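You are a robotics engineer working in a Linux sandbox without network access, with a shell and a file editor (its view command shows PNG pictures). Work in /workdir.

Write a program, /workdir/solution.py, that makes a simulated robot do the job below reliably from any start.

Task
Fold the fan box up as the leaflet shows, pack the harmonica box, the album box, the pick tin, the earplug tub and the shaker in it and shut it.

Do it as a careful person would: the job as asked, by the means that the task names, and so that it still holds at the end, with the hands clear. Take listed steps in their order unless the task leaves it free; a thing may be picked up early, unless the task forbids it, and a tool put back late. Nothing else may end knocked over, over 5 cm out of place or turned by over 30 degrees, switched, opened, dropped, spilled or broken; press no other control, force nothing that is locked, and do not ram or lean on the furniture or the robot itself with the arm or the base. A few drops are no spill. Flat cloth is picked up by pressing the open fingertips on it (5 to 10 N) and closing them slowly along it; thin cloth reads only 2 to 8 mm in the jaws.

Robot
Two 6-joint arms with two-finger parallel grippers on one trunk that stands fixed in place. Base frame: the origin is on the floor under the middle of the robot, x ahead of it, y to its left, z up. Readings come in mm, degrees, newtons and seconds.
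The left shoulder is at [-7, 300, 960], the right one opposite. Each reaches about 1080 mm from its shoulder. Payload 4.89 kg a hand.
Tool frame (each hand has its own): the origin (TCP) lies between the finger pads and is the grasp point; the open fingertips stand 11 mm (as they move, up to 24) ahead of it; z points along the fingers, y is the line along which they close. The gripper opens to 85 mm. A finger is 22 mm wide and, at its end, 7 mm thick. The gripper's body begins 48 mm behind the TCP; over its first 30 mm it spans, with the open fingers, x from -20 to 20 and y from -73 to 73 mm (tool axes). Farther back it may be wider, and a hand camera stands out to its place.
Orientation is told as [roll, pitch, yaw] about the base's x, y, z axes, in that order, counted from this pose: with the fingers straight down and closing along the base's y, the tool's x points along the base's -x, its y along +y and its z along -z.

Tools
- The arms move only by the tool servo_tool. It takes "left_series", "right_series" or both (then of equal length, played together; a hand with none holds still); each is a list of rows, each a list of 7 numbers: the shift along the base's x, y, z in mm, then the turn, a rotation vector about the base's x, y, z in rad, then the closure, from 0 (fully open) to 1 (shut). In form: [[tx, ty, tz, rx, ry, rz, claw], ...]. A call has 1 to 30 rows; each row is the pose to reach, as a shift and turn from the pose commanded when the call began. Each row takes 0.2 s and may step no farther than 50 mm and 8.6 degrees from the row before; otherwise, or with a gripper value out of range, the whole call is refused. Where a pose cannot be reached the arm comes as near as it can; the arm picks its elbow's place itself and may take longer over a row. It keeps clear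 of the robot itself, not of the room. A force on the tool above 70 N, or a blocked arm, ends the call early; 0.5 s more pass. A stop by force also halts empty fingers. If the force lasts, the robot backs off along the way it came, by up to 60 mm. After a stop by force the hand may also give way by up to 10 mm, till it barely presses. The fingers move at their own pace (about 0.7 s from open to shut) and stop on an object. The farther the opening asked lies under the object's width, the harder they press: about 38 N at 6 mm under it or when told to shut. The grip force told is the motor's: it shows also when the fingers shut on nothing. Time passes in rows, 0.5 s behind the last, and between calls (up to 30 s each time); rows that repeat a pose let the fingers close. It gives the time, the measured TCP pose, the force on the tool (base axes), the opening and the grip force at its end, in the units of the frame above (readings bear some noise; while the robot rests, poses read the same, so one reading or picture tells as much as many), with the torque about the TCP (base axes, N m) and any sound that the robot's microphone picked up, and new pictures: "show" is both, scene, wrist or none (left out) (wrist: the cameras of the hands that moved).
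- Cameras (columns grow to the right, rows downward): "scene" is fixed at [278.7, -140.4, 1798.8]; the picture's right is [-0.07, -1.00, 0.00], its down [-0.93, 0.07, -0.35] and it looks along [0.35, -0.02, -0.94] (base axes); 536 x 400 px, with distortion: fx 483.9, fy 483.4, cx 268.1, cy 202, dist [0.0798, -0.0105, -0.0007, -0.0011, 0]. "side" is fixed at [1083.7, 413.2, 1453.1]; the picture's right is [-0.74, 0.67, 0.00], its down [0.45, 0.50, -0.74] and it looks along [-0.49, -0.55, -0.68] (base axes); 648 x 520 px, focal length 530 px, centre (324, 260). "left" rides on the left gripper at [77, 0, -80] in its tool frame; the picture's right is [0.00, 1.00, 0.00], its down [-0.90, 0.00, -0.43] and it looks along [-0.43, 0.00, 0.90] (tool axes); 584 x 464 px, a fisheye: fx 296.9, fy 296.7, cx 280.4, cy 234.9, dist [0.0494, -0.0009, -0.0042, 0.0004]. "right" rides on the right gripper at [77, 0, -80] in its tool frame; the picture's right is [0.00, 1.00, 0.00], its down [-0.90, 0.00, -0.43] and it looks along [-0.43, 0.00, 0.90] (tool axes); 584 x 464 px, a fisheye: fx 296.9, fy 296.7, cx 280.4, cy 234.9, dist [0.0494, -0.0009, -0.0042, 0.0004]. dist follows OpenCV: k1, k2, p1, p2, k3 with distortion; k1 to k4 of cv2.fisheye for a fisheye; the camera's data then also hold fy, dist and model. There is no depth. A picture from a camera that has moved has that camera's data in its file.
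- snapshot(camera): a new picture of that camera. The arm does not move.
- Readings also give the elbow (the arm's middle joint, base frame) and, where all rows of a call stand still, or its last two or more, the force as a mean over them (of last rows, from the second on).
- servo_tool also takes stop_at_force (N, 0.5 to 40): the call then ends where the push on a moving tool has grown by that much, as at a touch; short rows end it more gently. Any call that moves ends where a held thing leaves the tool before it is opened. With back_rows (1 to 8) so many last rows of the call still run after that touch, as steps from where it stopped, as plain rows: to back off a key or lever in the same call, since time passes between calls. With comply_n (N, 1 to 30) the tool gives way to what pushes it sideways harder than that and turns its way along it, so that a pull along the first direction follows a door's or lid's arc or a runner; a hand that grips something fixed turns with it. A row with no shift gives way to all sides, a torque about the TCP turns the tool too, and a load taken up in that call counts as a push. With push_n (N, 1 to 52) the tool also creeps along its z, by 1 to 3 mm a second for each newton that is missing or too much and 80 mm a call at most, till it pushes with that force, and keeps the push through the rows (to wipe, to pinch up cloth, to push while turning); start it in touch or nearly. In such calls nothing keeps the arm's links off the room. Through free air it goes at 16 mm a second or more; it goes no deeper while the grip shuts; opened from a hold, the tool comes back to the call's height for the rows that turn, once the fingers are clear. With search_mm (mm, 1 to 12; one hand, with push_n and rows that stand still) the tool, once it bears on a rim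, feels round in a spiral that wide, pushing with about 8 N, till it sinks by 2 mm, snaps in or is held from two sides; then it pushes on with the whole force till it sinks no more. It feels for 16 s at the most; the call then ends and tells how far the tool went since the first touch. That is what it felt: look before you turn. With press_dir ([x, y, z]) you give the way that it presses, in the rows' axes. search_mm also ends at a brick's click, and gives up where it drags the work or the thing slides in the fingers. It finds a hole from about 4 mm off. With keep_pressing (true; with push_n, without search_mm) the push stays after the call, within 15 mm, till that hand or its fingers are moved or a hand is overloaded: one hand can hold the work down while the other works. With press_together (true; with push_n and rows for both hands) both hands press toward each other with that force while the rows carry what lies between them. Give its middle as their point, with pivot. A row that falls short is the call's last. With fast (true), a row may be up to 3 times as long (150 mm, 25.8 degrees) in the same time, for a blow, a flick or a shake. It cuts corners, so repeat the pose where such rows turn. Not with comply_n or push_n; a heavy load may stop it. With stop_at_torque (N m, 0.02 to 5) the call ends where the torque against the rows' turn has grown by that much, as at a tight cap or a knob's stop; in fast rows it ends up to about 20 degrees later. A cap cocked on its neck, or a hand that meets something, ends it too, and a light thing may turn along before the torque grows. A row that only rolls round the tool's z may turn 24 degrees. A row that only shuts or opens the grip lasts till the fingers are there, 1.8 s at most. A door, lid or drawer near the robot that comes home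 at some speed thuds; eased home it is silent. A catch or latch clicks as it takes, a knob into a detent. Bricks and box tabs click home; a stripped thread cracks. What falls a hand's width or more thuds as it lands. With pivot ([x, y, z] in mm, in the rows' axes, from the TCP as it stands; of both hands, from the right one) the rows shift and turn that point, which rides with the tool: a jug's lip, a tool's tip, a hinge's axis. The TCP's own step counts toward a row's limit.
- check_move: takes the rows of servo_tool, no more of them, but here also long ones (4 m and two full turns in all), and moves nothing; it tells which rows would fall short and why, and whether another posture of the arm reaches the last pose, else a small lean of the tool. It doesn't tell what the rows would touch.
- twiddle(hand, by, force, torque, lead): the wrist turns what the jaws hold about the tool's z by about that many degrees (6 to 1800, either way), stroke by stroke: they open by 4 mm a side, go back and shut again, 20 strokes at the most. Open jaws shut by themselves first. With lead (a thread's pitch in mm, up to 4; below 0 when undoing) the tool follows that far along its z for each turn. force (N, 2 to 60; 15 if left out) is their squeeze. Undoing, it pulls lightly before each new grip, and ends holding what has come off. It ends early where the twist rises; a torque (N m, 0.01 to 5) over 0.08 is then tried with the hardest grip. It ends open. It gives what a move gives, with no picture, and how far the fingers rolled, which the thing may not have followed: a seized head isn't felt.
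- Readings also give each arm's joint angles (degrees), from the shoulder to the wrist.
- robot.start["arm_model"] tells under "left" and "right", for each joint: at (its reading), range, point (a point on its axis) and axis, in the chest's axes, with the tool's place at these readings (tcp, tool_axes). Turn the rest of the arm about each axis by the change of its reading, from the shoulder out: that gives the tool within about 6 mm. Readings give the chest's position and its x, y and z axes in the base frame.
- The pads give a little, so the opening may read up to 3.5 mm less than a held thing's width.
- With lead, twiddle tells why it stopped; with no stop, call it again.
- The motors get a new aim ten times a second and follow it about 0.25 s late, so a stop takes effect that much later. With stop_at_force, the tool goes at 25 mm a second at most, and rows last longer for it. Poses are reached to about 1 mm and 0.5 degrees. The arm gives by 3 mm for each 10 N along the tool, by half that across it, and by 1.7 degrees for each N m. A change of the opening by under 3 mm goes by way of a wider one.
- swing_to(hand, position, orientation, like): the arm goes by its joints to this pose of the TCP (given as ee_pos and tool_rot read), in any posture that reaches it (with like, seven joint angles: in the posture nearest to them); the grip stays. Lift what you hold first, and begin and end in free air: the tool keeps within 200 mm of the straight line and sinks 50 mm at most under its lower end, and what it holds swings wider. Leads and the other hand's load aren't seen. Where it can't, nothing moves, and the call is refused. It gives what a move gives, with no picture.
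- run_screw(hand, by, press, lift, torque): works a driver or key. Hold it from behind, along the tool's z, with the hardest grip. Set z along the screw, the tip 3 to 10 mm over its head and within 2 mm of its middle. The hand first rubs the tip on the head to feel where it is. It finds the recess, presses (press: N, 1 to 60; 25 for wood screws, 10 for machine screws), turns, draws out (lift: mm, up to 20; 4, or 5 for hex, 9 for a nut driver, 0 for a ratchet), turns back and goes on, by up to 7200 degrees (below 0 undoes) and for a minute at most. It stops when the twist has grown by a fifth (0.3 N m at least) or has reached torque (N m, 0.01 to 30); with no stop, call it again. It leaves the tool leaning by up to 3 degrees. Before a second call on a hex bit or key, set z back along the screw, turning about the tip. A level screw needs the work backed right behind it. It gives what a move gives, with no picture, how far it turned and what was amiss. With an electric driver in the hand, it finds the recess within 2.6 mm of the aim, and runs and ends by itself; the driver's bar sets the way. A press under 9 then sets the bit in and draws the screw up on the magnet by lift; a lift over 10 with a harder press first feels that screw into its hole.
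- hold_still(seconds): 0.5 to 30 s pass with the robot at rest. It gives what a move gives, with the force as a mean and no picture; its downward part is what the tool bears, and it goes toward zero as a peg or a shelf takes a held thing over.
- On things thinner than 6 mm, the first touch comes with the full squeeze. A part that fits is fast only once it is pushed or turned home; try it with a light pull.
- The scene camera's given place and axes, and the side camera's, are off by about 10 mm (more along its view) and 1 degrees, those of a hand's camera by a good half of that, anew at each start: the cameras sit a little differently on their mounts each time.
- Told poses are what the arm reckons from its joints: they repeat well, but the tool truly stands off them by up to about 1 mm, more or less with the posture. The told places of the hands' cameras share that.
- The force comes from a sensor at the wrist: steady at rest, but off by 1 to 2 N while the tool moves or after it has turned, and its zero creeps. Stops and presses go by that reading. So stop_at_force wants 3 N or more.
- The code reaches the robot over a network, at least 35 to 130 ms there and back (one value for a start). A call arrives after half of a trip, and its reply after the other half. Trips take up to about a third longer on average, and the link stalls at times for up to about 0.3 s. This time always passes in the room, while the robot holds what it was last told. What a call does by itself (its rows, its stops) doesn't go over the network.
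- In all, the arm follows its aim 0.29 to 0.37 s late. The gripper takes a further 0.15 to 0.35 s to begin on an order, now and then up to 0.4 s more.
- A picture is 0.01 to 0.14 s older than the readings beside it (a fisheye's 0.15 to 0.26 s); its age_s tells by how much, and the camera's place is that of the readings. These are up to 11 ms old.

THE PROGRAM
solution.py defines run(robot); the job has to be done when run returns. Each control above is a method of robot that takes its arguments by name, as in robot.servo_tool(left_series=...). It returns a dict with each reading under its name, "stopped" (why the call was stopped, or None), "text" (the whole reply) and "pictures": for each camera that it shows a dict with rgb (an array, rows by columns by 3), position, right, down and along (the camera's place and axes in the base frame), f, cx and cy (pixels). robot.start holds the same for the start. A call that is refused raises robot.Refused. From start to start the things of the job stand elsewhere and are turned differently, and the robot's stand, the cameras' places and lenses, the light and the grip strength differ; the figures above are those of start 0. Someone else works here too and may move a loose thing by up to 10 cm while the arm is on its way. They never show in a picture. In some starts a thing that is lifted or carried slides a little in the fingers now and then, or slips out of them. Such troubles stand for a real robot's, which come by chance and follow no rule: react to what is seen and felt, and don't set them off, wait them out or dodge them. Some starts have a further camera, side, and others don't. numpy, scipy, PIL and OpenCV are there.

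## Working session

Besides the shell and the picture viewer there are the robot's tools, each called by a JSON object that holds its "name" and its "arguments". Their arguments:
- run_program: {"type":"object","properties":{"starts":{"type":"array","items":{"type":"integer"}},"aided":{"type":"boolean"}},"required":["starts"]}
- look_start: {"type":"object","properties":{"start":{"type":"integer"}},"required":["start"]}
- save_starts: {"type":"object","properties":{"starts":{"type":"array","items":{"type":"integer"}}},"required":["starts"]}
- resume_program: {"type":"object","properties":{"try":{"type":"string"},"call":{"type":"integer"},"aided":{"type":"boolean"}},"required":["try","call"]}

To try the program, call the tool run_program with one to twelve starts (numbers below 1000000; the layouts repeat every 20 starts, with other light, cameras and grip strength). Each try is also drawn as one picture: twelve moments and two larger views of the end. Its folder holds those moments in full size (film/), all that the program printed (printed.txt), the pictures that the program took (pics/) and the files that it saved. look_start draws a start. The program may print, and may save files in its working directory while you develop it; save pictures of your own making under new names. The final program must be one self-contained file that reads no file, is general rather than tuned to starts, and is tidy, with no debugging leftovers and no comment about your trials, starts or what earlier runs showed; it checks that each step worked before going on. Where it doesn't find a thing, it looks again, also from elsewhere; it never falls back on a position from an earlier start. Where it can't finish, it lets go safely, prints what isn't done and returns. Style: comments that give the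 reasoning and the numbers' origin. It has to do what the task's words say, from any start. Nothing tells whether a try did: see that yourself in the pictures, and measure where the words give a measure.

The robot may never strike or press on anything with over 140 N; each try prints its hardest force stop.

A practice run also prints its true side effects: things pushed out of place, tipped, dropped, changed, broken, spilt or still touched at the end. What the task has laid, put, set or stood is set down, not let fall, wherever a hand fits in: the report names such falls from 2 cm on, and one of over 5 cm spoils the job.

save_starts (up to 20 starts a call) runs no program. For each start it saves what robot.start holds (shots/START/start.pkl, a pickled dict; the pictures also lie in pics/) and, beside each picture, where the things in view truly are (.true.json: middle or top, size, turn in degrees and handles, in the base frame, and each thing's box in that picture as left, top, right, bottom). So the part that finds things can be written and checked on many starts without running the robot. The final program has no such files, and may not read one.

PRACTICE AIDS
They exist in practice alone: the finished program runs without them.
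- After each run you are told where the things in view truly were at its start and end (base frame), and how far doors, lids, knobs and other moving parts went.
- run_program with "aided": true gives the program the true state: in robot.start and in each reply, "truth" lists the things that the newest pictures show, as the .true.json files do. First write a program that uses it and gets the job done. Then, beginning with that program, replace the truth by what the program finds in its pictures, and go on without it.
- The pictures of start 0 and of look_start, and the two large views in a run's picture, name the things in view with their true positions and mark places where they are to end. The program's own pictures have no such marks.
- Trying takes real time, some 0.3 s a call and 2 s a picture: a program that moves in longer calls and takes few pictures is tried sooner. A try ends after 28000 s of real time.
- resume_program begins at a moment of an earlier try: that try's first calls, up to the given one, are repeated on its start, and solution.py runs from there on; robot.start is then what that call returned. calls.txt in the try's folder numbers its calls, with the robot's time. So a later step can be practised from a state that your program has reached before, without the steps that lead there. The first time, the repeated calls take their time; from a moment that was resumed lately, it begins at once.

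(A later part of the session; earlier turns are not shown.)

View /workdir/view/a.png

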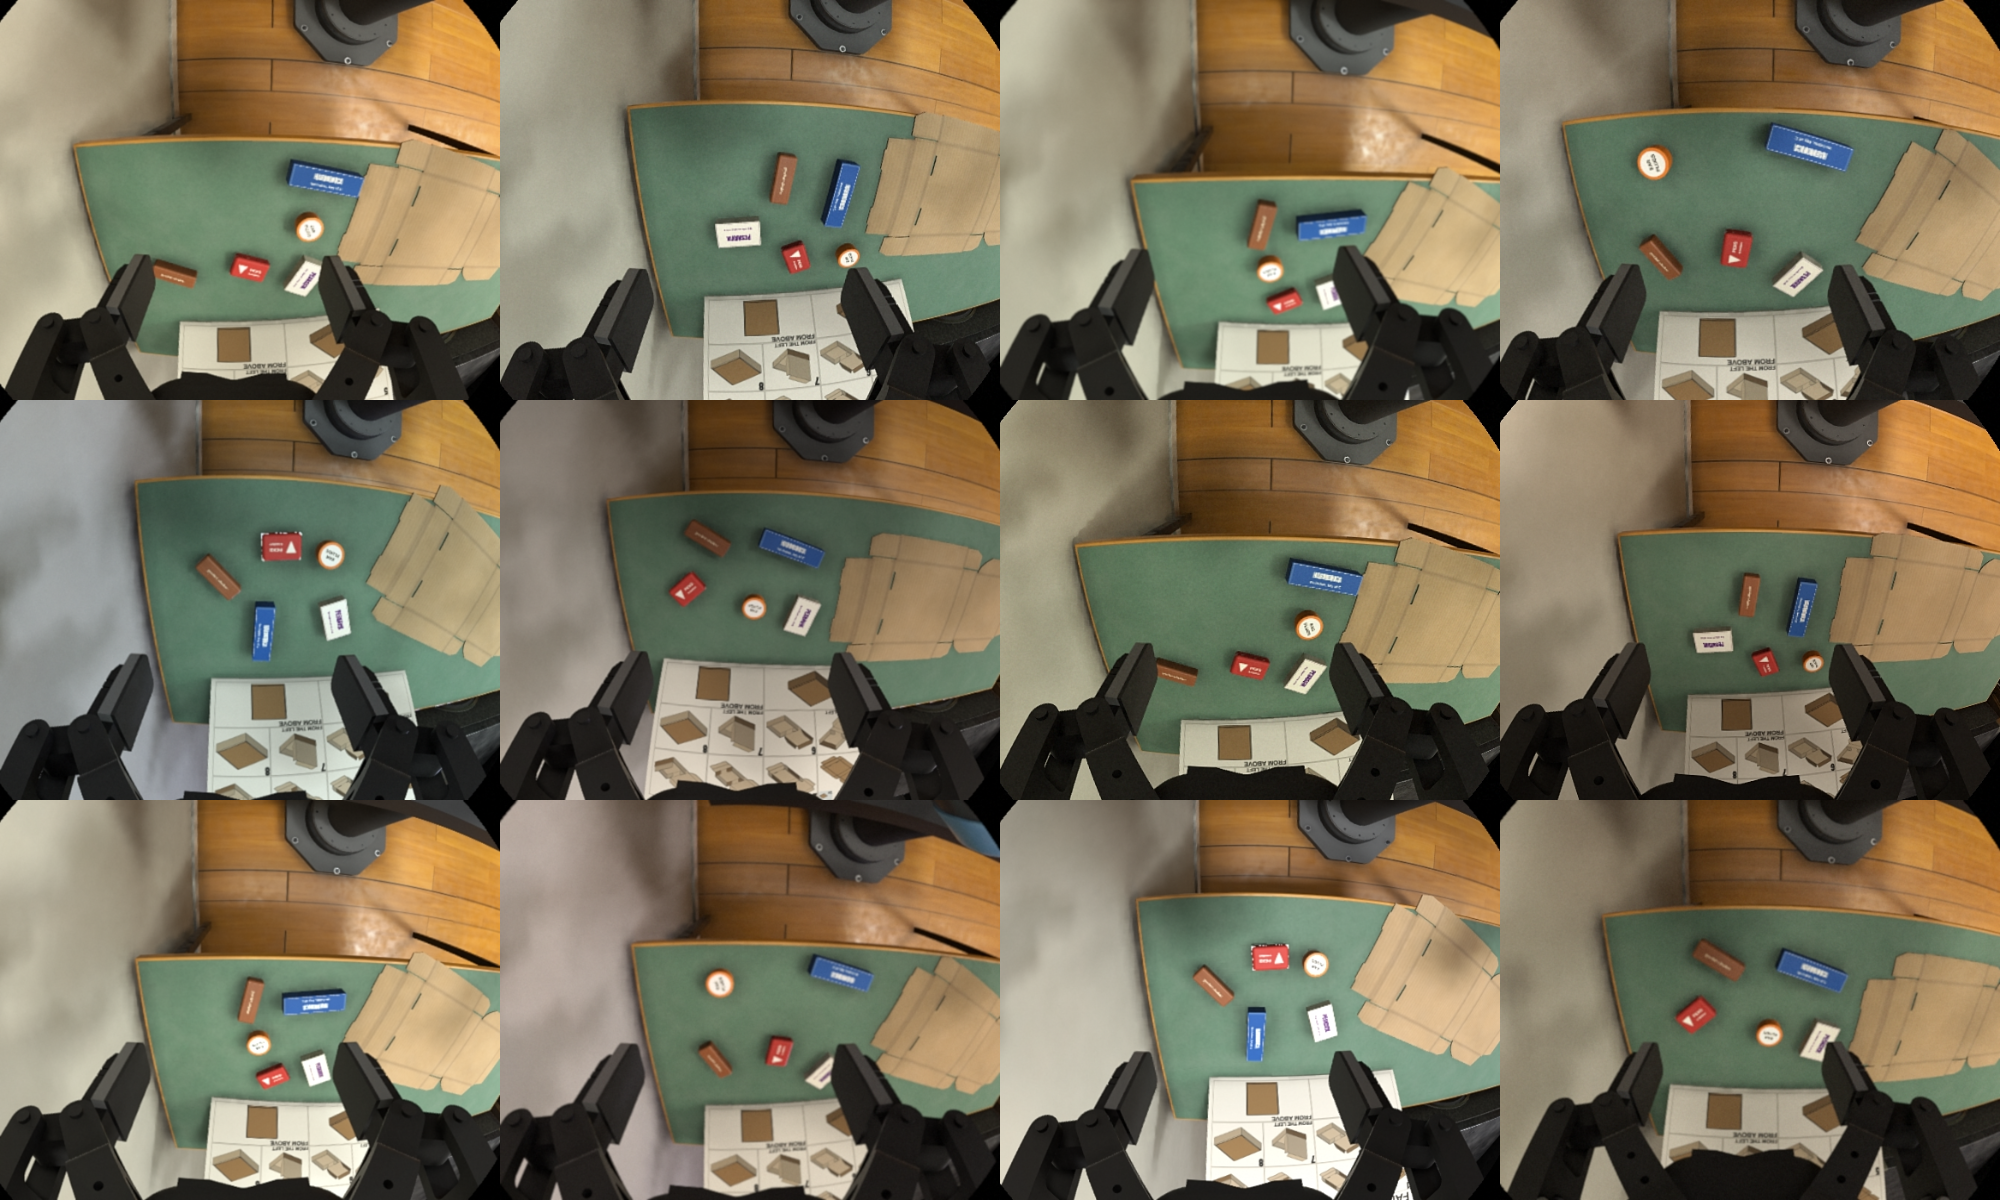

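```bash
cd /workdir && ls && cat exp/base.py
```

```text
__pycache__
cam.py
exp
lg
lib0.py
mk
pics
res
runs
shots
solution.py
start0
tr.py
view
vw
import numpy as np, cv2, pickle
from scipy.spatial.transform import Rotation as Rot
np.set_printoptions(precision=1,suppress=True,linewidth=200)
_L=open('log.txt','w')
def print(*a):
    _L.write(' '.join(map(str,a))+'\n'); _L.flush()
R0=np.diag([-1.,1,-1])
H=('left','right')
def R_of(rpy): return Rot.from_euler('xyz',rpy,degrees=True).as_matrix()@R0
def rot(ax,deg): return Rot.from_euler(ax,deg,degrees=True).as_matrix()
def tiplen(gap): return 11+np.sqrt(57.5**2-(gap/2-5.7)**2)-44
SH={'left side':'LS','right side':'RS','left front ear':'LFE','right front ear':'RFE','left back ear':'LBE','right back ear':'RBE','front wall':'FW','wall top':'WT','inner wall':'IW','back wall':'BW','lid':'LID','left lid wing':'LW','right lid wing':'RW','lid flap':'FL'}
STATE=None
class Rig:
    def __init__(s,robot):
        s.r=robot; s.o=robot.start; s.p={}; s.R={}; s.g={}; s.T={}
        for h in H:
            s.sync(h); s.g[h]=float(np.clip(s.o[h+'_finger_gap'],0,85))
            if s.g[h]<2: s.g[h]=0
        s.note(); s.hist={}
        if STATE:
            s.p,s.R,s.g,s.O,s.B,s.T=pickle.loads(STATE)
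    def save(s):
        s.hist[s.o['time_s']]=pickle.dumps((s.p,s.R,s.g,s.O,s.B,s.T)); pickle.dump(s.hist,open('hist.pkl','wb'))
    def sync(s,h):
        s.p[h]=np.array(s.o[h+'_ee_pos'],float); s.R[h]=R_of(s.o[h+'_tool_rot'])
    def note(s,o=None):
        s.cur={t['name']:t for t in (o or s.o).get('truth') or []}; s.T.update(s.cur)
    def frame(s):
        T=s.T; c=np.array(T['fan box']['centre'],float)
        M={'left side':(-91.5,0),'right side':(91.5,0),'front wall':(0,-96.6),'back wall':(0,96.6)}
        if abs(T.get('fan box back wall',{'now':9})['now'])<1:
            M['lid']=(0,144.6)
            if abs(T.get('fan box lid',{'now':9})['now'])<1: M.update({'lid flap':(0,327.6),'left lid wing':(-86.7,236.2),'right lid wing':(86.7,236.2)})
        A=[(0,0)];B=[c[:2]]
        for n,m in M.items():
            if 'fan box '+n in s.cur: A.append(m);B.append(T['fan box '+n]['pivot'][:2])
        A=np.array(A)@[1,1j];B=np.array(B)@[1,1j]
        a=np.angle(np.sum((B-B.mean())*np.conj(A-A.mean()))); o=B.mean()-A.mean()*np.exp(1j*a)
        s.O=np.array([o.real,o.imag,740.]); s.B=rot('z',np.degrees(a)); print('frame',s.O,round(np.degrees(a),2))
    def tcp(s,tip,R,g):
        Rw=s.B@R; return s.O+s.B@np.array(tip,float)-Rw[:,2]*tiplen(g),Rw,g
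    def tip(s,h):
        R=R_of(s.o[h+'_tool_rot']); return s.B.T@(np.array(s.o[h+'_ee_pos'])+R[:,2]*tiplen(s.o[h+'_finger_gap'])-s.O)
    def F(s,h): return s.B.T@np.array(s.o.get(h+'_mean force',s.o[h+'_contact_force']))
    def path(s,ways,step=35,hold=1,show='none',**k):
        """ways: {hand:[(tip,R,gap),...]} box frame, equal lengths"""
        W={h:[(s.p[h],s.R[h],s.g[h])]+[s.tcp(*w) for w in v] for h,v in ways.items()}
        P={h:[] for h in W}
        for i in range(len(next(iter(W.values())))-1):
            D={h:(w[i+1][0]-w[i][0],Rot.from_matrix(w[i+1][1]@w[i][1].T).as_rotvec()) for h,w in W.items()}
            n=max(int(max(np.linalg.norm(dp)/step,np.degrees(np.linalg.norm(dr))/7.5))+1 for dp,dr in D.values())
            for h,w in W.items():
                for j in range(1,n+1):
                    P[h].append((w[i][0]+D[h][0]*j/n,Rot.from_rotvec(D[h][1]*j/n).as_matrix()@w[i][1],w[i][2]+(w[i+1][2]-w[i][2])*j/n))
        for h in P: P[h]+=[P[h][-1]]*hold
        N=len(P[h])
        a=0
        while a<N:
            rows={h+'_series':[[*map(float,p-s.p[h]),*map(float,Rot.from_matrix(R@s.R[h].T).as_rotvec()),float(np.clip(1-g/85,0,1))] for p,R,g in v[a:a+30]] for h,v in P.items()}
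            s.o=s.r.servo_tool(**rows,show=show if a+30>=N else 'none',**k); s.note()
            for h,v in P.items(): s.p[h],s.R[h],s.g[h]=v[a:a+30][-1]
            ex=[l for l in s.o['text'].split('\n') if not l.startswith(('time_s','left_','right_','chest','left joints','right joints'))]
            if ex: print('   !',ex,repr(s.o['stopped']))
            if s.o['stopped']:
                want={h:(s.p[h],s.R[h],s.g[h]) for h in H}
                for h in H: s.sync(h)
                if 'left the tool' not in s.o['text']: break
                for h in H:
                    if h not in P: P[h]=[want[h]]*N
                import re
                a=min(a+int(re.search(r'in row (\d+)',s.o['text']).group(1)),N-1)
            else: a+=30
        s.save()
        return s.o
    def go(s,h,tip,R,g=0,**k): return s.path({h:[(tip,R,g)]},**k)
    def snap(s,*cams):
        for c in cams:
            o=s.r.snapshot(camera=c); s.note(o)
    def ang(s):
        b=s.cur.get('fan box')
        return ' '.join(f"{v}={s.cur['fan box '+n]['now']:.0f}" for n,v in SH.items() if 'fan box '+n in s.cur and abs(s.cur['fan box '+n]['now'])>0.5)+(f" box{[int(x) for x in b['centre']]} {b['yaw']:.0f} t{b['tilt']}" if b else '')
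    def log(s,tag,hs=H):
        print(f"{tag} t={s.o['time_s']:.1f}",*[f"{h[0].upper()}{s.tip(h)} F{s.F(h)}" for h in hs],s.ang())
```

```bash
cd /workdir && cat exp/ops.py
```

```text
def lean(dx,dy,R=R0):
    """tool leaning so the wrist moves toward (dx,dy) by |d| degrees"""
    return Rot.from_rotvec(np.radians([-dy,dx,0])).as_matrix()@R
def P3(xy,z): return (xy[0],xy[1],z)
OTH={'left':'right','right':'left'}
def cur(a,h,d=(0,0,0)):
    return (a.B.T@(a.p[h]+a.R[h][:,2]*tiplen(a.g[h])-a.O)+d,a.B.T@a.R[h],a.g[h])
def drag(a,x,y):
    RR=lean(0,-35); RL=R0
    a.path({'left':[((0,230,100),RL,0),((0,230,10),RL,0)],'right':[((0,-60,100),RR,0),((0,0,14),RR,0)]})
    a.path({'left':[((0,230,-4),RL,0)],'right':[((0,0,-3),RR,0)]},step=4,hold=2); a.log('press')
    a.O=np.array([x,y,740.]); a.B=np.eye(3)
    a.path({'left':[((0,230,-4),RL,0)],'right':[((0,0,-3),RR,0)]},step=8,hold=2); a.log('dragged')
    a.path({'left':[((0,230,15),RL,0),((-50,330,150),RL,0)],'right':[((0,0,20),RR,0),((0,-50,80),RR,0)]},step=30,show='both'); a.log('up'); a.frame()
def hold(a,h,xy,R,d):
    p=cur(a,h)[0]
    a.path({h:[cur(a,h,(0,0,max(0,14-p[2]))),(P3(xy,max(14,p[2])),R,0),(P3(xy,14),R,0)]},hold=0,step=25); a.go(h,P3(xy,4.5-d),R,step=5,hold=2); a.log('hold',[h])
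def edge_lift(a,h,hinge,u,L,R,off,N=24,end=48):
    hinge=np.array(hinge,float);u=np.array(u,float);o=OTH[h]
    t=hinge+u*(-5 if L<60 else L-30)
    a.path({h:[(P3(t,60),R,0),(P3(t,9),R,0)]},hold=0)
    a.go(h,P3(t,0.5),R,step=4,hold=2); a.log('touch',[h]); z0=a.tip(h)[2]-2.6
    s=hinge+u*(L+off+6)
    a.path({h:[(P3(t,12),R,0),(P3(s,12),R,0),(P3(s,z0+0.7),R,0)]},step=15,hold=2); a.log('low',[h]); f0=a.F(h)
    r=L-N/2.8; back=cur(a,o)
    a.path({h:[(P3(hinge+u*(off+r),z0+0.7),R,0)],o:[cur(a,o,P3(u*N/8,0))]},step=4,hold=2); a.log('press')
    r-=np.clip((N-(a.F(h)-f0)[:2]@u)/2.8,-3,4)
    a.path({h:[(P3(hinge+u*(off+r*np.cos(q)),z0+0.9+r*np.sin(q)),R,0) for q in np.radians(np.linspace(0,end,8))]},step=5); a.log('lift')
    z=z0+0.9+r*np.sin(np.radians(end))
    a.path({h:[(P3(hinge+u*(off+L*0.9),z+6),R,0),(P3(s+u*3,z+6),R,0),(P3(s+u*3,3),R,0)],o:[back]*3},step=10,show='wrist'); a.log('rel',[h])
    return z0
def over(a,h,hinge,u,L,R,off,zend,dend=None):
    hinge=np.array(hinge,float);u=np.array(u,float)
    W=lambda d,z:(P3(hinge+u*(d+off),z),R,0)
    k=L/48
    a.path({h:[W(L+9,3),W(42*k,3),W(31*k,16*k),W(15*k,28*k),W(0,33*k),W(-15*k,31*k),W(-25*k,25*k)]},step=7,hold=2); a.log('135',[h])
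    for d,z in zend:
        a.path({h:[W(d,z)]},step=4,hold=2); a.log(f'z{z}',[h])
    a.path({h:[W(-25*k,25*k),W(0,35*k),W(30,45),W(30,70)]},step=12,show='wrist'); a.log('rel',[h])
def ear(a,h,sx,sy,yaw,gend=12):
    """sx: side (-1 near), sy: -1 front"""
    R=rot('z',yaw)@R0
    # d: inward distance of the sweeping pad's face from the wall plane, e: outward distance of the finger's middle from the ear hinge
    W=lambda d,e,z,g:((sx*(94.5-d+g/2),sy*(93.2+e),z),R,g)
    a.path({h:[W(-30,42,75,0),W(-30,42,24,0)]},step=25,show='wrist'); a.log('ear0',[h])
    a.path({h:[W(0,42,24,0),W(20,30,24,0)]},step=8); a.log('ear1',[h])
    a.path({h:[W(20,45,24,0),W(20,45,24,70),W(20,45,24,70),W(20,45,24,70),W(22,25,24,70),W(25,5,24,70),W(22,-15,24,70),W(18,-28,24,70)]},step=8,show='wrist'); a.log('ear2',[h])
    a.path({h:[W(16,-32,24,50),W(14,-32,24,35),W(12,-32,24,22),W(gend-2,-32,24,gend)]},step=5,hold=4,show='wrist'); a.log('ear3',[h]); print(a.o[h+'_finger_gap'],a.o[h+'_gripper_force'])
    a.path({h:[W(20,-30,24,50),W(30,-10,26,70),W(30,10,30,70),W(30,10,75,70)]},step=12,show='wrist'); a.log('ear4',[h])
def side(a,sx):
    u=np.array([sx,0.]); hinge=u*91.5
    edge_lift(a,'left',hinge,u,48,R0,11)
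    W=lambda d,z,y=15:((sx*(91.5+11+d),y,z),R0,0)
    a.path({'left':[W(57,3),W(42,3),W(31,16),W(15,28),W(0,34),W(-15,33),W(-26,26),W(-35.5,12)]},step=9,hold=1); a.log('over',['left'])
    a.o=a.r.hold_still(seconds=8); a.note(); a.log('held',['left'])
    a.path({'left':[W(-24,27),W(0,37),W(20,45),W(20,75)]},step=15); a.log('rel',['left'])
def shift(a,x,y):
    R=rot('z',-90)@R0
    a.path({'left':[((-93,20,80),R,45),((-93,20,20),R,45)]},hold=0)
    a.path({'left':[((-92,20,18),R,0)]},hold=5); a.log('grip',['left']); print(a.o['left_finger_gap'])
    a.path({'right':[cur(a,'right',(0,0,30)),cur(a,'right',(0,-60,120))]}); 
    a.O=np.array([x,y,740.]); a.B=np.eye(3)
    a.path({'left':[((-92,20,18),R,0)]},step=12,hold=2); a.log('moved',['left'])
    a.path({'left':[((-92,20,18),R,40)]*4+[((-92,20,80),R,40)]},show='both'); a.log('free',['left']); a.frame()
def ear(a,h,sx,sy,yaw,gend=16):
    R=rot('z',yaw)@R0; z=26
    W=lambda d,e,z,g:((sx*(92.5-d+g/2),sy*(93.2+e),z),R,g)
    a.path({h:[W(-48,36,75,0),W(-48,36,z,0)]},step=30,hold=0); a.log('ear0',[h])
    a.path({h:[W(0,42,z,0),W(20,30,z,0),W(20,45,z,0),W(20,45,z,70),W(20,45,z,70),W(20,45,z,70),W(22,25,z,70),W(25,5,z,70),W(22,-15,z,70),W(18,-28,z,70)]},step=11); a.log('ear2',[h])
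    a.path({h:[W(16,-32,z,50),W(16,-32,z,35),W(gend,-32,z,24),W(gend-1,-32,z,gend)]},step=5,hold=4); a.log('ear3',[h]); print(a.o[h+'_finger_gap'],a.o[h+'_gripper_force'])
    a.path({h:[W(20,-30,z,50),W(30,-10,z,70),W(30,10,30,70),W(30,10,75,70)]},step=15,show='wrist'); a.log('ear4',[h])
def flap(a,hinge,u,L,R,end=145,wait=0):
    hinge=np.array(hinge,float);u=np.array(u,float)
    edge_lift(a,'left',hinge,u,L,R,11)
    W=lambda d,z:(P3(hinge+u*(11+d),z),R,0); k=L/48; r=L-9; q=np.radians(end)
    a.path({'left':[W(L+9,3),W(42*k,3),W(31*k,16*k),W(15*k,28*k),W(0,34*k),W(-15*k,33*k),W(-26*k,26*k),W(r*np.cos(q),r*np.sin(q))]},step=9,hold=1); a.log('over',['left'])
    if wait: a.o=a.r.hold_still(seconds=wait); a.note(); a.log('held',['left'])
    a.path({'left':[W(-24*k,27*k),W(0,37*k),W(20,45),W(20,75)]},step=15,show='wrist'); a.log('rel',['left'])
def raise_lid(a):
    RM=rot('z',-90)@R0; c=np.array([0,96.6,1.4])
    def V(q,g,up=0):
        Q=rot('x',q); return (c+Q@(np.array([-86.7,268+up,15+up])-c),Q@lean(0,45,RM),g)
    a.path({'left':[V(0,50,70),V(0,50)]},hold=0); a.path({'left':[V(0,0)]},hold=4); a.log('wing'); print(a.o['left_finger_gap'])
    for q in (20,45,70,92):
        a.path({'left':[V(q-15,0),V(q-10,0),V(q-5,0),V(q,0)]}); a.log(f'lid{q}')
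    a.o=a.r.hold_still(seconds=6); a.note(); a.snap('side')
    a.path({'left':[V(q,0) for q in range(85,50,-5)]+[V(54,40)]*4+[V(54,40,50)]},show='both'); a.log('lidrel'); a.snap('side')
PLACE={'album box':(-38,-38,0),'pick tin':(42,-40,0),'shaker':(-37,16,0),'earplug tub':(42,21,90),'harmonica box':(0,62,0)}
def pack(a):
    for n,(x,y,yaw) in PLACE.items():
        t=a.T[n]; c=a.B.T@(np.array(t['centre'])-a.O); w=t['size'][1]
        q=(t['yaw']-np.degrees(np.arctan2(a.B[1,0],a.B[0,0]))+70)%180-70; R=rot('z',q)@R0; Q=rot('z',yaw)@R0
        a.path({'right':[(P3(c,90),R,w+20),(P3(c,5),R,w+20)]},hold=1); a.path({'right':[(P3(c,5),R,w-8)]},hold=3); print(n,a.o['right_finger_gap'],a.o['right_gripper_force'])
        a.path({'right':[(P3(c,80),R,w-8),((x,y,80),Q,w-8),((x,y,20),Q,w-8),((x,y,8),Q,w-8)]},hold=2); a.log(n,['right'])
        a.path({'right':[((x,y,8),Q,w+8)]*3+[((x,y,90),Q,w+8)]},show='wrist')

def flap(a,hinge,u,L,R,end=145,wait=0):
    hinge=np.array(hinge,float);u=np.array(u,float)
    z0=edge_lift(a,'left',hinge,u,L,R,11)
    W=lambda d,z:(P3(hinge+u*(11+d),z+z0),R,0); k=L/48; r=L-10
    def A(q): q=np.radians(q); return W(r*np.cos(q),r*np.sin(q)+1.4)
    qs=[q for q in (90,110,130,150) if q<end-5]+[end]
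    a.path({'left':[W(L+9,3),W(42*k,3),W(31*k,16*k),W(15*k,28*k)]+[A(q) for q in qs]},step=9,hold=1); a.log('over',['left'])
    if wait: a.o=a.r.hold_still(seconds=wait); a.note(); a.log('held',['left'])
    a.path({'left':[A(q) for q in qs[::-1]]+[W(20,38),W(25,75)]},step=15,show='wrist'); a.log('rel',['left'])
def raise_lid(a):
    RM=rot('z',-90)@R0; c=np.array([0,96.6,1.4])
    def V(q,g,up=0,dx=0):
        Q=rot('x',q); return (c+Q@(np.array([-86.7+dx,262+up,15+up])-c),Q@lean(0,45,RM),g)
    a.path({'left':[V(0,60,70,-14),V(0,60,0,-14)]},hold=0); a.path({'left':[V(0,40,0,-12),V(0,20,0,-6),V(0,0)]},step=3,hold=4); a.log('wing'); print(a.o['left_finger_gap'])
    a.path({'left':[V(q,0) for q in range(7,93,7)]}); a.log(f'lid')
    a.o=a.r.hold_still(seconds=6); a.note(); a.snap('side')
    a.path({'left':[V(q,0) for q in range(85,40,-7)]+[V(42,50,0,-12)]*4+[V(42,50,50,-12)]},show='both'); a.log('lidrel'); a.snap('side')
```

```bash
cd /workdir && for f in exp/e4.py exp/e5.py exp/e8.py exp/sh.py mk lg res vw cam.py tr.py; do echo "#### $f"; cat $f; done
```

```text
#### exp/e4.py
def run(robot):
    a=Rig(robot); a.frame()
    RR=lean(0,-35); RL=lean(0,35); R9=rot('z',90)@R0
    a.path({'left':[((-80,30,100),R0,0)],'right':[((0,-100,100),RR,0)]})
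    hold(a,'right',(10,-10),RR,17)
    side(a,-1)
    hold(a,'right',(30,-60),RR,5)
    shift(a,550,90)
    a.path({'left':[((0,90,100),R0,0),((80,30,100),R0,0)],'right':[((0,-100,100),RR,0)]*2})
    hold(a,'right',(-10,-10),RR,17)
    side(a,1)
    hold(a,'right',(0,-50),RR,11); a.frame()
    ear(a,'left',1,1,-90); ear(a,'left',-1,1,-90)
    a.path({'right':[cur(a,'right',(0,0,25)),((0,-90,90),RR,0),((50,-200,100),R9,0)],'left':[cur(a,'left'),cur(a,'left',(0,20,20)),((0,90,90),RL,0)]},show='both'); a.frame()
    hold(a,'left',(0,45),RL,14)
    ear(a,'right',1,-1,90); ear(a,'right',-1,-1,90)
    a.path({'right':[((0,-170,80),R9,0)]},show='both'); a.frame(); a.snap('side')
    edge_lift(a,'right',(0,-144.4),(0,-1),53,R9,11,N=16,end=50)
    W=lambda y,z,t,g=0:((0,y-g/2,z),lean(0,-t),g)
    def go(*w,**k):
        a.path({'right':[W(*x) for x in w]},step=7,hold=2,**k); a.log(str(w[-1]),['right'])
    go((-210,5,35),(-196,5,35))
    go((-188,22,35),(-175,40,35),(-158,58,35),(-135,72,30),(-115,78,20),(-103,80,15),(-90,80,10))
    go((-78,76,5),(-68,72,0),show='wrist'); a.snap('side')
    go((-68,72,0,50),(-68,72,0,50),(-68,72,0,50))
    go((-62,62,0,50))
    go((-60,52,0,48))
    go((-60,42,0,42),show='wrist'); a.snap('side','left')
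    go((-66,32,0,33))
    go((-76,26,0,22),show='wrist'); a.snap('side','left')
    go((-84,24,0,14),show='wrist'); a.snap('side','left')
    go((-90,24,0,7),show='wrist'); a.snap('side','left'); print(a.o['text'])
    go((-93.3,24,0,0),show='wrist'); a.snap('side','left'); print(a.o['text'])
    go((-70,24,0,46),(-70,24,0,46),show='wrist'); a.snap('side','left')
#### exp/e5.py
def run(robot):
    a=Rig(robot)
    RR=lean(0,-35); RL=lean(0,35); R9=rot('z',90)@R0; RM=rot('z',-90)@R0
    W=lambda z,g,y=-93.3:((0,y,z),R0,g)
    def go(*w,**k):
        a.path({'right':[W(*x) for x in w]},step=3,hold=2,**k); a.log(str(w[-1]),['right']); print(a.o['right_finger_gap'],a.o['right_gripper_force'])
    a.path({'right':[W(24,16),W(24,16),((60,-92,24),R0,16),((60,-93,24),R0,11)]},step=15,hold=3); a.log('slid',['right'])
    RP=lean(-25,0,RM)
    a.path({'left':[cur(a,'left',(0,0,25)),((0,30,80),RL,0),((-70,-30,85),RP,0),((-70,-92,70),RP,0),((-70,-92,60),RP,0)]},show='both'); a.log('above'); a.snap('side')
    for z in (54,50,46,42):
        a.go('left',(-70,-92,z),RP,step=3,hold=2); a.log(f'press{z}'); print(a.o['right_finger_gap'],a.o['right_gripper_force'])
    a.snap('left','right')
    a.path({'right':[((60,-93,24),R0,0)]},hold=4); a.log('pinch')
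    a.path({'right':[((60,-93,24),R0,30)]},hold=4); a.log('open')
    a.path({'left':[((-70,-92,70),RP,0),((-70,50,100),RP,0)]},show='both'); a.log('off')
    go((22,30),show='wrist')
    if a.T['fan box wall top']['now']<70: return
    go((22,30),(22,0),(22,0),(22,0))
    a.path({'left':[((-50,200,120),R0,0)]})
    a.O=np.array([550,-20,740.]); a.B=np.eye(3)
    a.path({'right':[W(22,0)]},step=12); a.path({'right':[W(22,30)]*3+[W(80,30)]},show='both'); a.snap('left'); a.frame()
    a.path({'left':[((-80,270,100),R0,0)]*2,'right':[((0,50,100),RR,0),((0,200,60),RR,0)]})
    hold(a,'right',(10,235),RR,17)
    flap(a,(-86.7,248),(-1,0),39.8,R0)
    hold(a,'right',(-10,235),RR,17); a.frame()
    a.path({'left':[((-80,330,100),R0,0),((80,330,100),R0,0)]})
    flap(a,(86.7,248),(1,0),39.8,R0)
    hold(a,'right',(0,215),RR,17); a.frame()
    a.path({'left':[((80,330,100),R0,0),((0,340,100),RM,0)]})
    flap(a,(0,327.5),(0,1),38.5,RM,end=155,wait=5)
    a.path({'right':[cur(a,'right',(0,0,30)),((0,200,70),RR,0),((0,30,80),RR,0)],'left':[cur(a,'left'),((0,370,80),RM,0),((0,370,80),RM,0)]},show='both'); a.frame(); a.snap('side')
    hold(a,'right',(0,0),lean(0,-15),11)
    V=lambda q,r,dz:((0,96.6+11+r*np.cos(np.radians(q)),max(1.2,r*np.sin(np.radians(q))+dz)),RM,0)
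    a.path({'left':[((0,370,20),RM,0)]}); a.path({'left':[V(0,260,0),V(0,229,0)]},step=8,hold=2); a.log('lid0')
    for q,r,dz in((8,229,0),(20,229,-1),(35,229,-4),(50,229,-10),(65,229,-18),(80,229,-22),(95,229,-22),(102,229,-22)):
        a.path({'left':[V(q-4,r,dz),V(q,r,dz)]},step=15,hold=1); a.log(f'lid{q}',['left'])
    a.o=a.r.hold_still(seconds=5); a.note(); a.snap('side')
    a.path({'left':[V(q,229,-22) for q in (90,75,60,45,35)]},step=25,show='both'); a.log('lidrel'); a.snap('side')
#### exp/e8.py
def run(robot):
    a=Rig(robot)
    RR=lean(0,-35); RM=rot('z',-90)@R0
    flap(a,(-86.7,248),(-1,0),39.8,R0,end=105)
    hold(a,'right',(-10,235),RR,17); a.frame()
    a.path({'left':[((-80,330,100),R0,0),((80,330,100),R0,0)]})
    flap(a,(86.7,248),(1,0),39.8,R0,end=105)
    hold(a,'right',(0,215),RR,17); a.frame()
    a.path({'left':[((80,330,100),R0,0),((0,340,100),RM,0)]})
    flap(a,(0,327.5),(0,1),38.5,RM,end=168,wait=8)
    a.path({'right':[cur(a,'right',(0,0,30)),((0,200,70),RR,0),((0,30,80),RR,0)],'left':[cur(a,'left'),((0,370,100),RM,0),((0,370,100),RM,0)]},show='both'); a.frame()
    hold(a,'right',(30,0),lean(0,-30),11)
    raise_lid(a)
    a.path({'right':[cur(a,'right',(0,0,30)),((0,-20,90),R0,0)],'left':[cur(a,'left',(0,0,50)),((-50,350,300),RM,0)]},show='both'); a.frame()
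    pack(a)
    shut(a)
#### exp/sh.py
def shut(a):
    def LP(b,l,x,s,d): return np.array([0,96.6,1.4])+rot('x',b)@[0,48.2,0]+rot('x',b+l)@[x,s,d]
    def V(b,l,t,x2=-122,s=140,off=0):
        # lid frame: x, s, d ; x2 = x of the wing finger's corner
        th=b+l; G=rot('x',th)@rot('y',18)@rot('x',-th)
        R=G@lean(0,t,rot('z',-90)@R0)
        c=R[:,1]*np.sign(-R[0,1]); p=LP(b,l,x2+81,s,-1.4-off)
        return (p+c*42.5+R[:,0]*11,R,85)
    RF=lean(15,-20)
    def U(l,x): return (LP(90,l,x,140,25)-RF[:,0]*11,RF,0)
    a.path({'right':[((0,-93.3,80),R0,30),((0,-93.3,28),R0,30)],'left':[((-80,400,200),V(15,0,45)[1],85),V(15,0,45,s=215)]}); a.path({'right':[((0,-93.3,28),R0,0)]},hold=3,show='both'); a.log('ready'); a.snap('side')
    def go(*w,r=None,step=15,**k):
        W={'left':[V(*x) for x in w]}
        if r: W['right']=r
        a.path(W,step=step,hold=2,**k); a.snap('side'); a.log(str(w[-1]))
    go((15,0,45,-122,160),(25,0,45,-122,160),(35,0,45,-122,160),(45,2,45,-122,160),(55,3,45,-122,160),(65,6,40,-122,155),(75,8,35,-122,150),(85,10,30,-122,145),(90,15,25),(90,22,20))
    a.path({'right':[((0,-93.3,28),R0,30)]*3+[((0,-95,70),R0,30),((135,-80,120),RF,0),U(22,122)]}); a.snap('side'); a.log('free')
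    go((90,22,20,-100),r=[U(22,100)],step=5)
    go((90,22,20,-82),r=[U(22,82)],step=5)
    go((90,32,10,-82),(90,42,0,-82),r=[U(32,82),U(42,82)],step=8)
    go((90,48,0,-82),r=[U(48,82)],step=8)
    if a.F('left')[2]>10: return
    go((90,55,0,-82),(90,62,0,-82),r=[U(55,82),U(62,82)],step=8)
    go((90,62,0,-104),r=[U(62,104)],step=5)
    a.path({'right':[U(62,130),((100,-170,100),lean(0,-45),0),((0,-170,62),lean(0,-50),0)]})
    go((90,72,0,-104))
    go((90,80,0,-104))
    if a.F('left')[2]>8: return
    go((90,86,0,-104))
    go((90,92,0,-104))
    a.o=a.r.hold_still(seconds=10); a.note()
    go((90,85,0,-104))
    go((90,60,0,-104)); a.snap('right')
    for i in range(2): a.o=a.r.hold_still(seconds=15); a.snap('side'); a.log('wait')
#### mk
#!/bin/bash
cd /workdir; cat exp/base.py "$@" > solution.py; python3 -m py_compile solution.py
#### lg
#!/bin/bash
cd /workdir; date; d=$(ls -d runs/* | tail -${1:-1}); for x in $d; do echo $x; cat $x/log.txt; done
#### res
#!/usr/bin/env python3
import sys,pickle,glob
d=glob.glob(f'/workdir/runs/{sys.argv[1]}*')[0]; t=float(sys.argv[2])
h=pickle.load(open(d+'/hist.pkl','rb')); k=min(h,key=lambda x:abs(x-t))
open('/workdir/solution.py','a').write(f'\nSTATE={h[k]!r}\n')
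L=[l.split() for l in open(d+'/calls.txt') if l[0].isdigit()]
print(d,k,min(L,key=lambda l:abs(float(l[1])-k)))
#### vw
#!/usr/bin/env python3
# vw [run] cams... : montage of a run's pictures, cropped round the box for fixed cameras
import sys,glob,pickle; sys.path.insert(0,'/workdir')
from cam import *
d=sorted(glob.glob(f'/workdir/runs/{sys.argv[1] if sys.argv[1]!="-" else ""}*'))[-1]
O=None
try:
    h=pickle.load(open(d+'/hist.pkl','rb')); O=pickle.loads(h[max(h)])[3]
except Exception: pass
fs=[f for f in sorted(glob.glob(d+'/pics/*.png')) if any(k in f.split('/')[-1] for k in sys.argv[2:]) and '/000_' not in f][-12:]
ims=[]
for f in fs:
    c=load(f); im=c['rgb'][:,:,::-1]
    if O is not None and ('side' in f or 'scene' in f):
        u,v=project(c,O+[0,20,40]).astype(int); w=int(230*c['f']/np.linalg.norm(O-c['position'])); hh=int(w*.8)
        im=np.pad(im,((300,300),(300,300),(0,0)))[v+300-hh:v+300+hh,u+300-w:u+300+w]
    im=cv2.resize(im,(500,400),interpolation=cv2.INTER_CUBIC); cv2.putText(im,f.split('/')[-1][:-4],(5,18),0,.6,(0,255,255),2); ims.append(im)
n=min(len(ims),3 if len(ims)<10 else 4)
while len(ims)%n: ims.append(ims[0]*0)
cv2.imwrite('/workdir/view/a.png',np.vstack([np.hstack(ims[i:i+n]) for i in range(0,len(ims),n)]))
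#### cam.py
import numpy as np, cv2, json
def project(c,P):
    P=np.asarray(P,float); d=P-np.asarray(c['position'])
    x=d@np.asarray(c['right']); y=d@np.asarray(c['down']); z=d@np.asarray(c['along'])
    k=c.get('dist'); m=c.get('model')
    if m=='fisheye':
        r=np.hypot(x,y)+1e-9; t=np.arctan2(r,z); t2=t*t
        s=t*(1+t2*(k[0]+t2*(k[1]+t2*(k[2]+t2*k[3]))))/r
        u,v=x*s,y*s
    else:
        u,v=x/z,y/z
        if k is not None:
            r2=u*u+v*v; s=1+r2*(k[0]+r2*(k[1]+r2*k[4]))
            u,v=u*s+2*k[2]*u*v+k[3]*(r2+2*u*u), v*s+k[2]*(r2+2*v*v)+2*k[3]*u*v
    return np.stack([c['f']*u+c['cx'],c.get('fy',c['f'])*v+c['cy']],-1)
def load(p):
    c=json.load(open(p[:-4]+'.json')); c['rgb']=cv2.imread(p)[:,:,::-1].copy(); return c
def ortho(c,org,yaw,xr,yr,z,s):
    # rows: box x, cols: box y
    xs=np.arange(xr[0],xr[1],1/s); ys=np.arange(yr[0],yr[1],1/s)
    X,Y=np.meshgrid(xs,ys,indexing='ij'); a=np.radians(yaw)
    P=np.stack([org[0]+X*np.cos(a)-Y*np.sin(a),org[1]+X*np.sin(a)+Y*np.cos(a),X*0+z],-1)
    uv=project(c,P).astype(np.float32)
    return cv2.remap(c['rgb'],uv[...,0],uv[...,1],cv2.INTER_CUBIC)
def grid(im,xr,yr,s,step=20):
    im=np.ascontiguousarray(im[:,:,::-1])
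    for x in range(int(np.ceil(xr[0]/step))*step,int(xr[1]),step):
        for y in range(int(np.ceil(yr[0]/step))*step,int(yr[1]),step):
            cv2.circle(im,(int((y-yr[0])*s),int((x-xr[0])*s)),1,(255,0,0),-1)
        cv2.putText(im,str(x),(2,int((x-xr[0])*s)+4),0,.4,(255,255,255),1)
    for y in range(int(np.ceil(yr[0]/step))*step,int(yr[1]),step):
        cv2.putText(im,str(y),(int((y-yr[0])*s)-12,12),0,.4,(255,255,255),1)
    return im
#### tr.py
import json,glob
def truth(i):
    d={}
    for f in glob.glob(f'shots/{i}/pics/*.true.json'):
        for t in json.load(open(f))['things']: d[t['name']]=t
    return d
```

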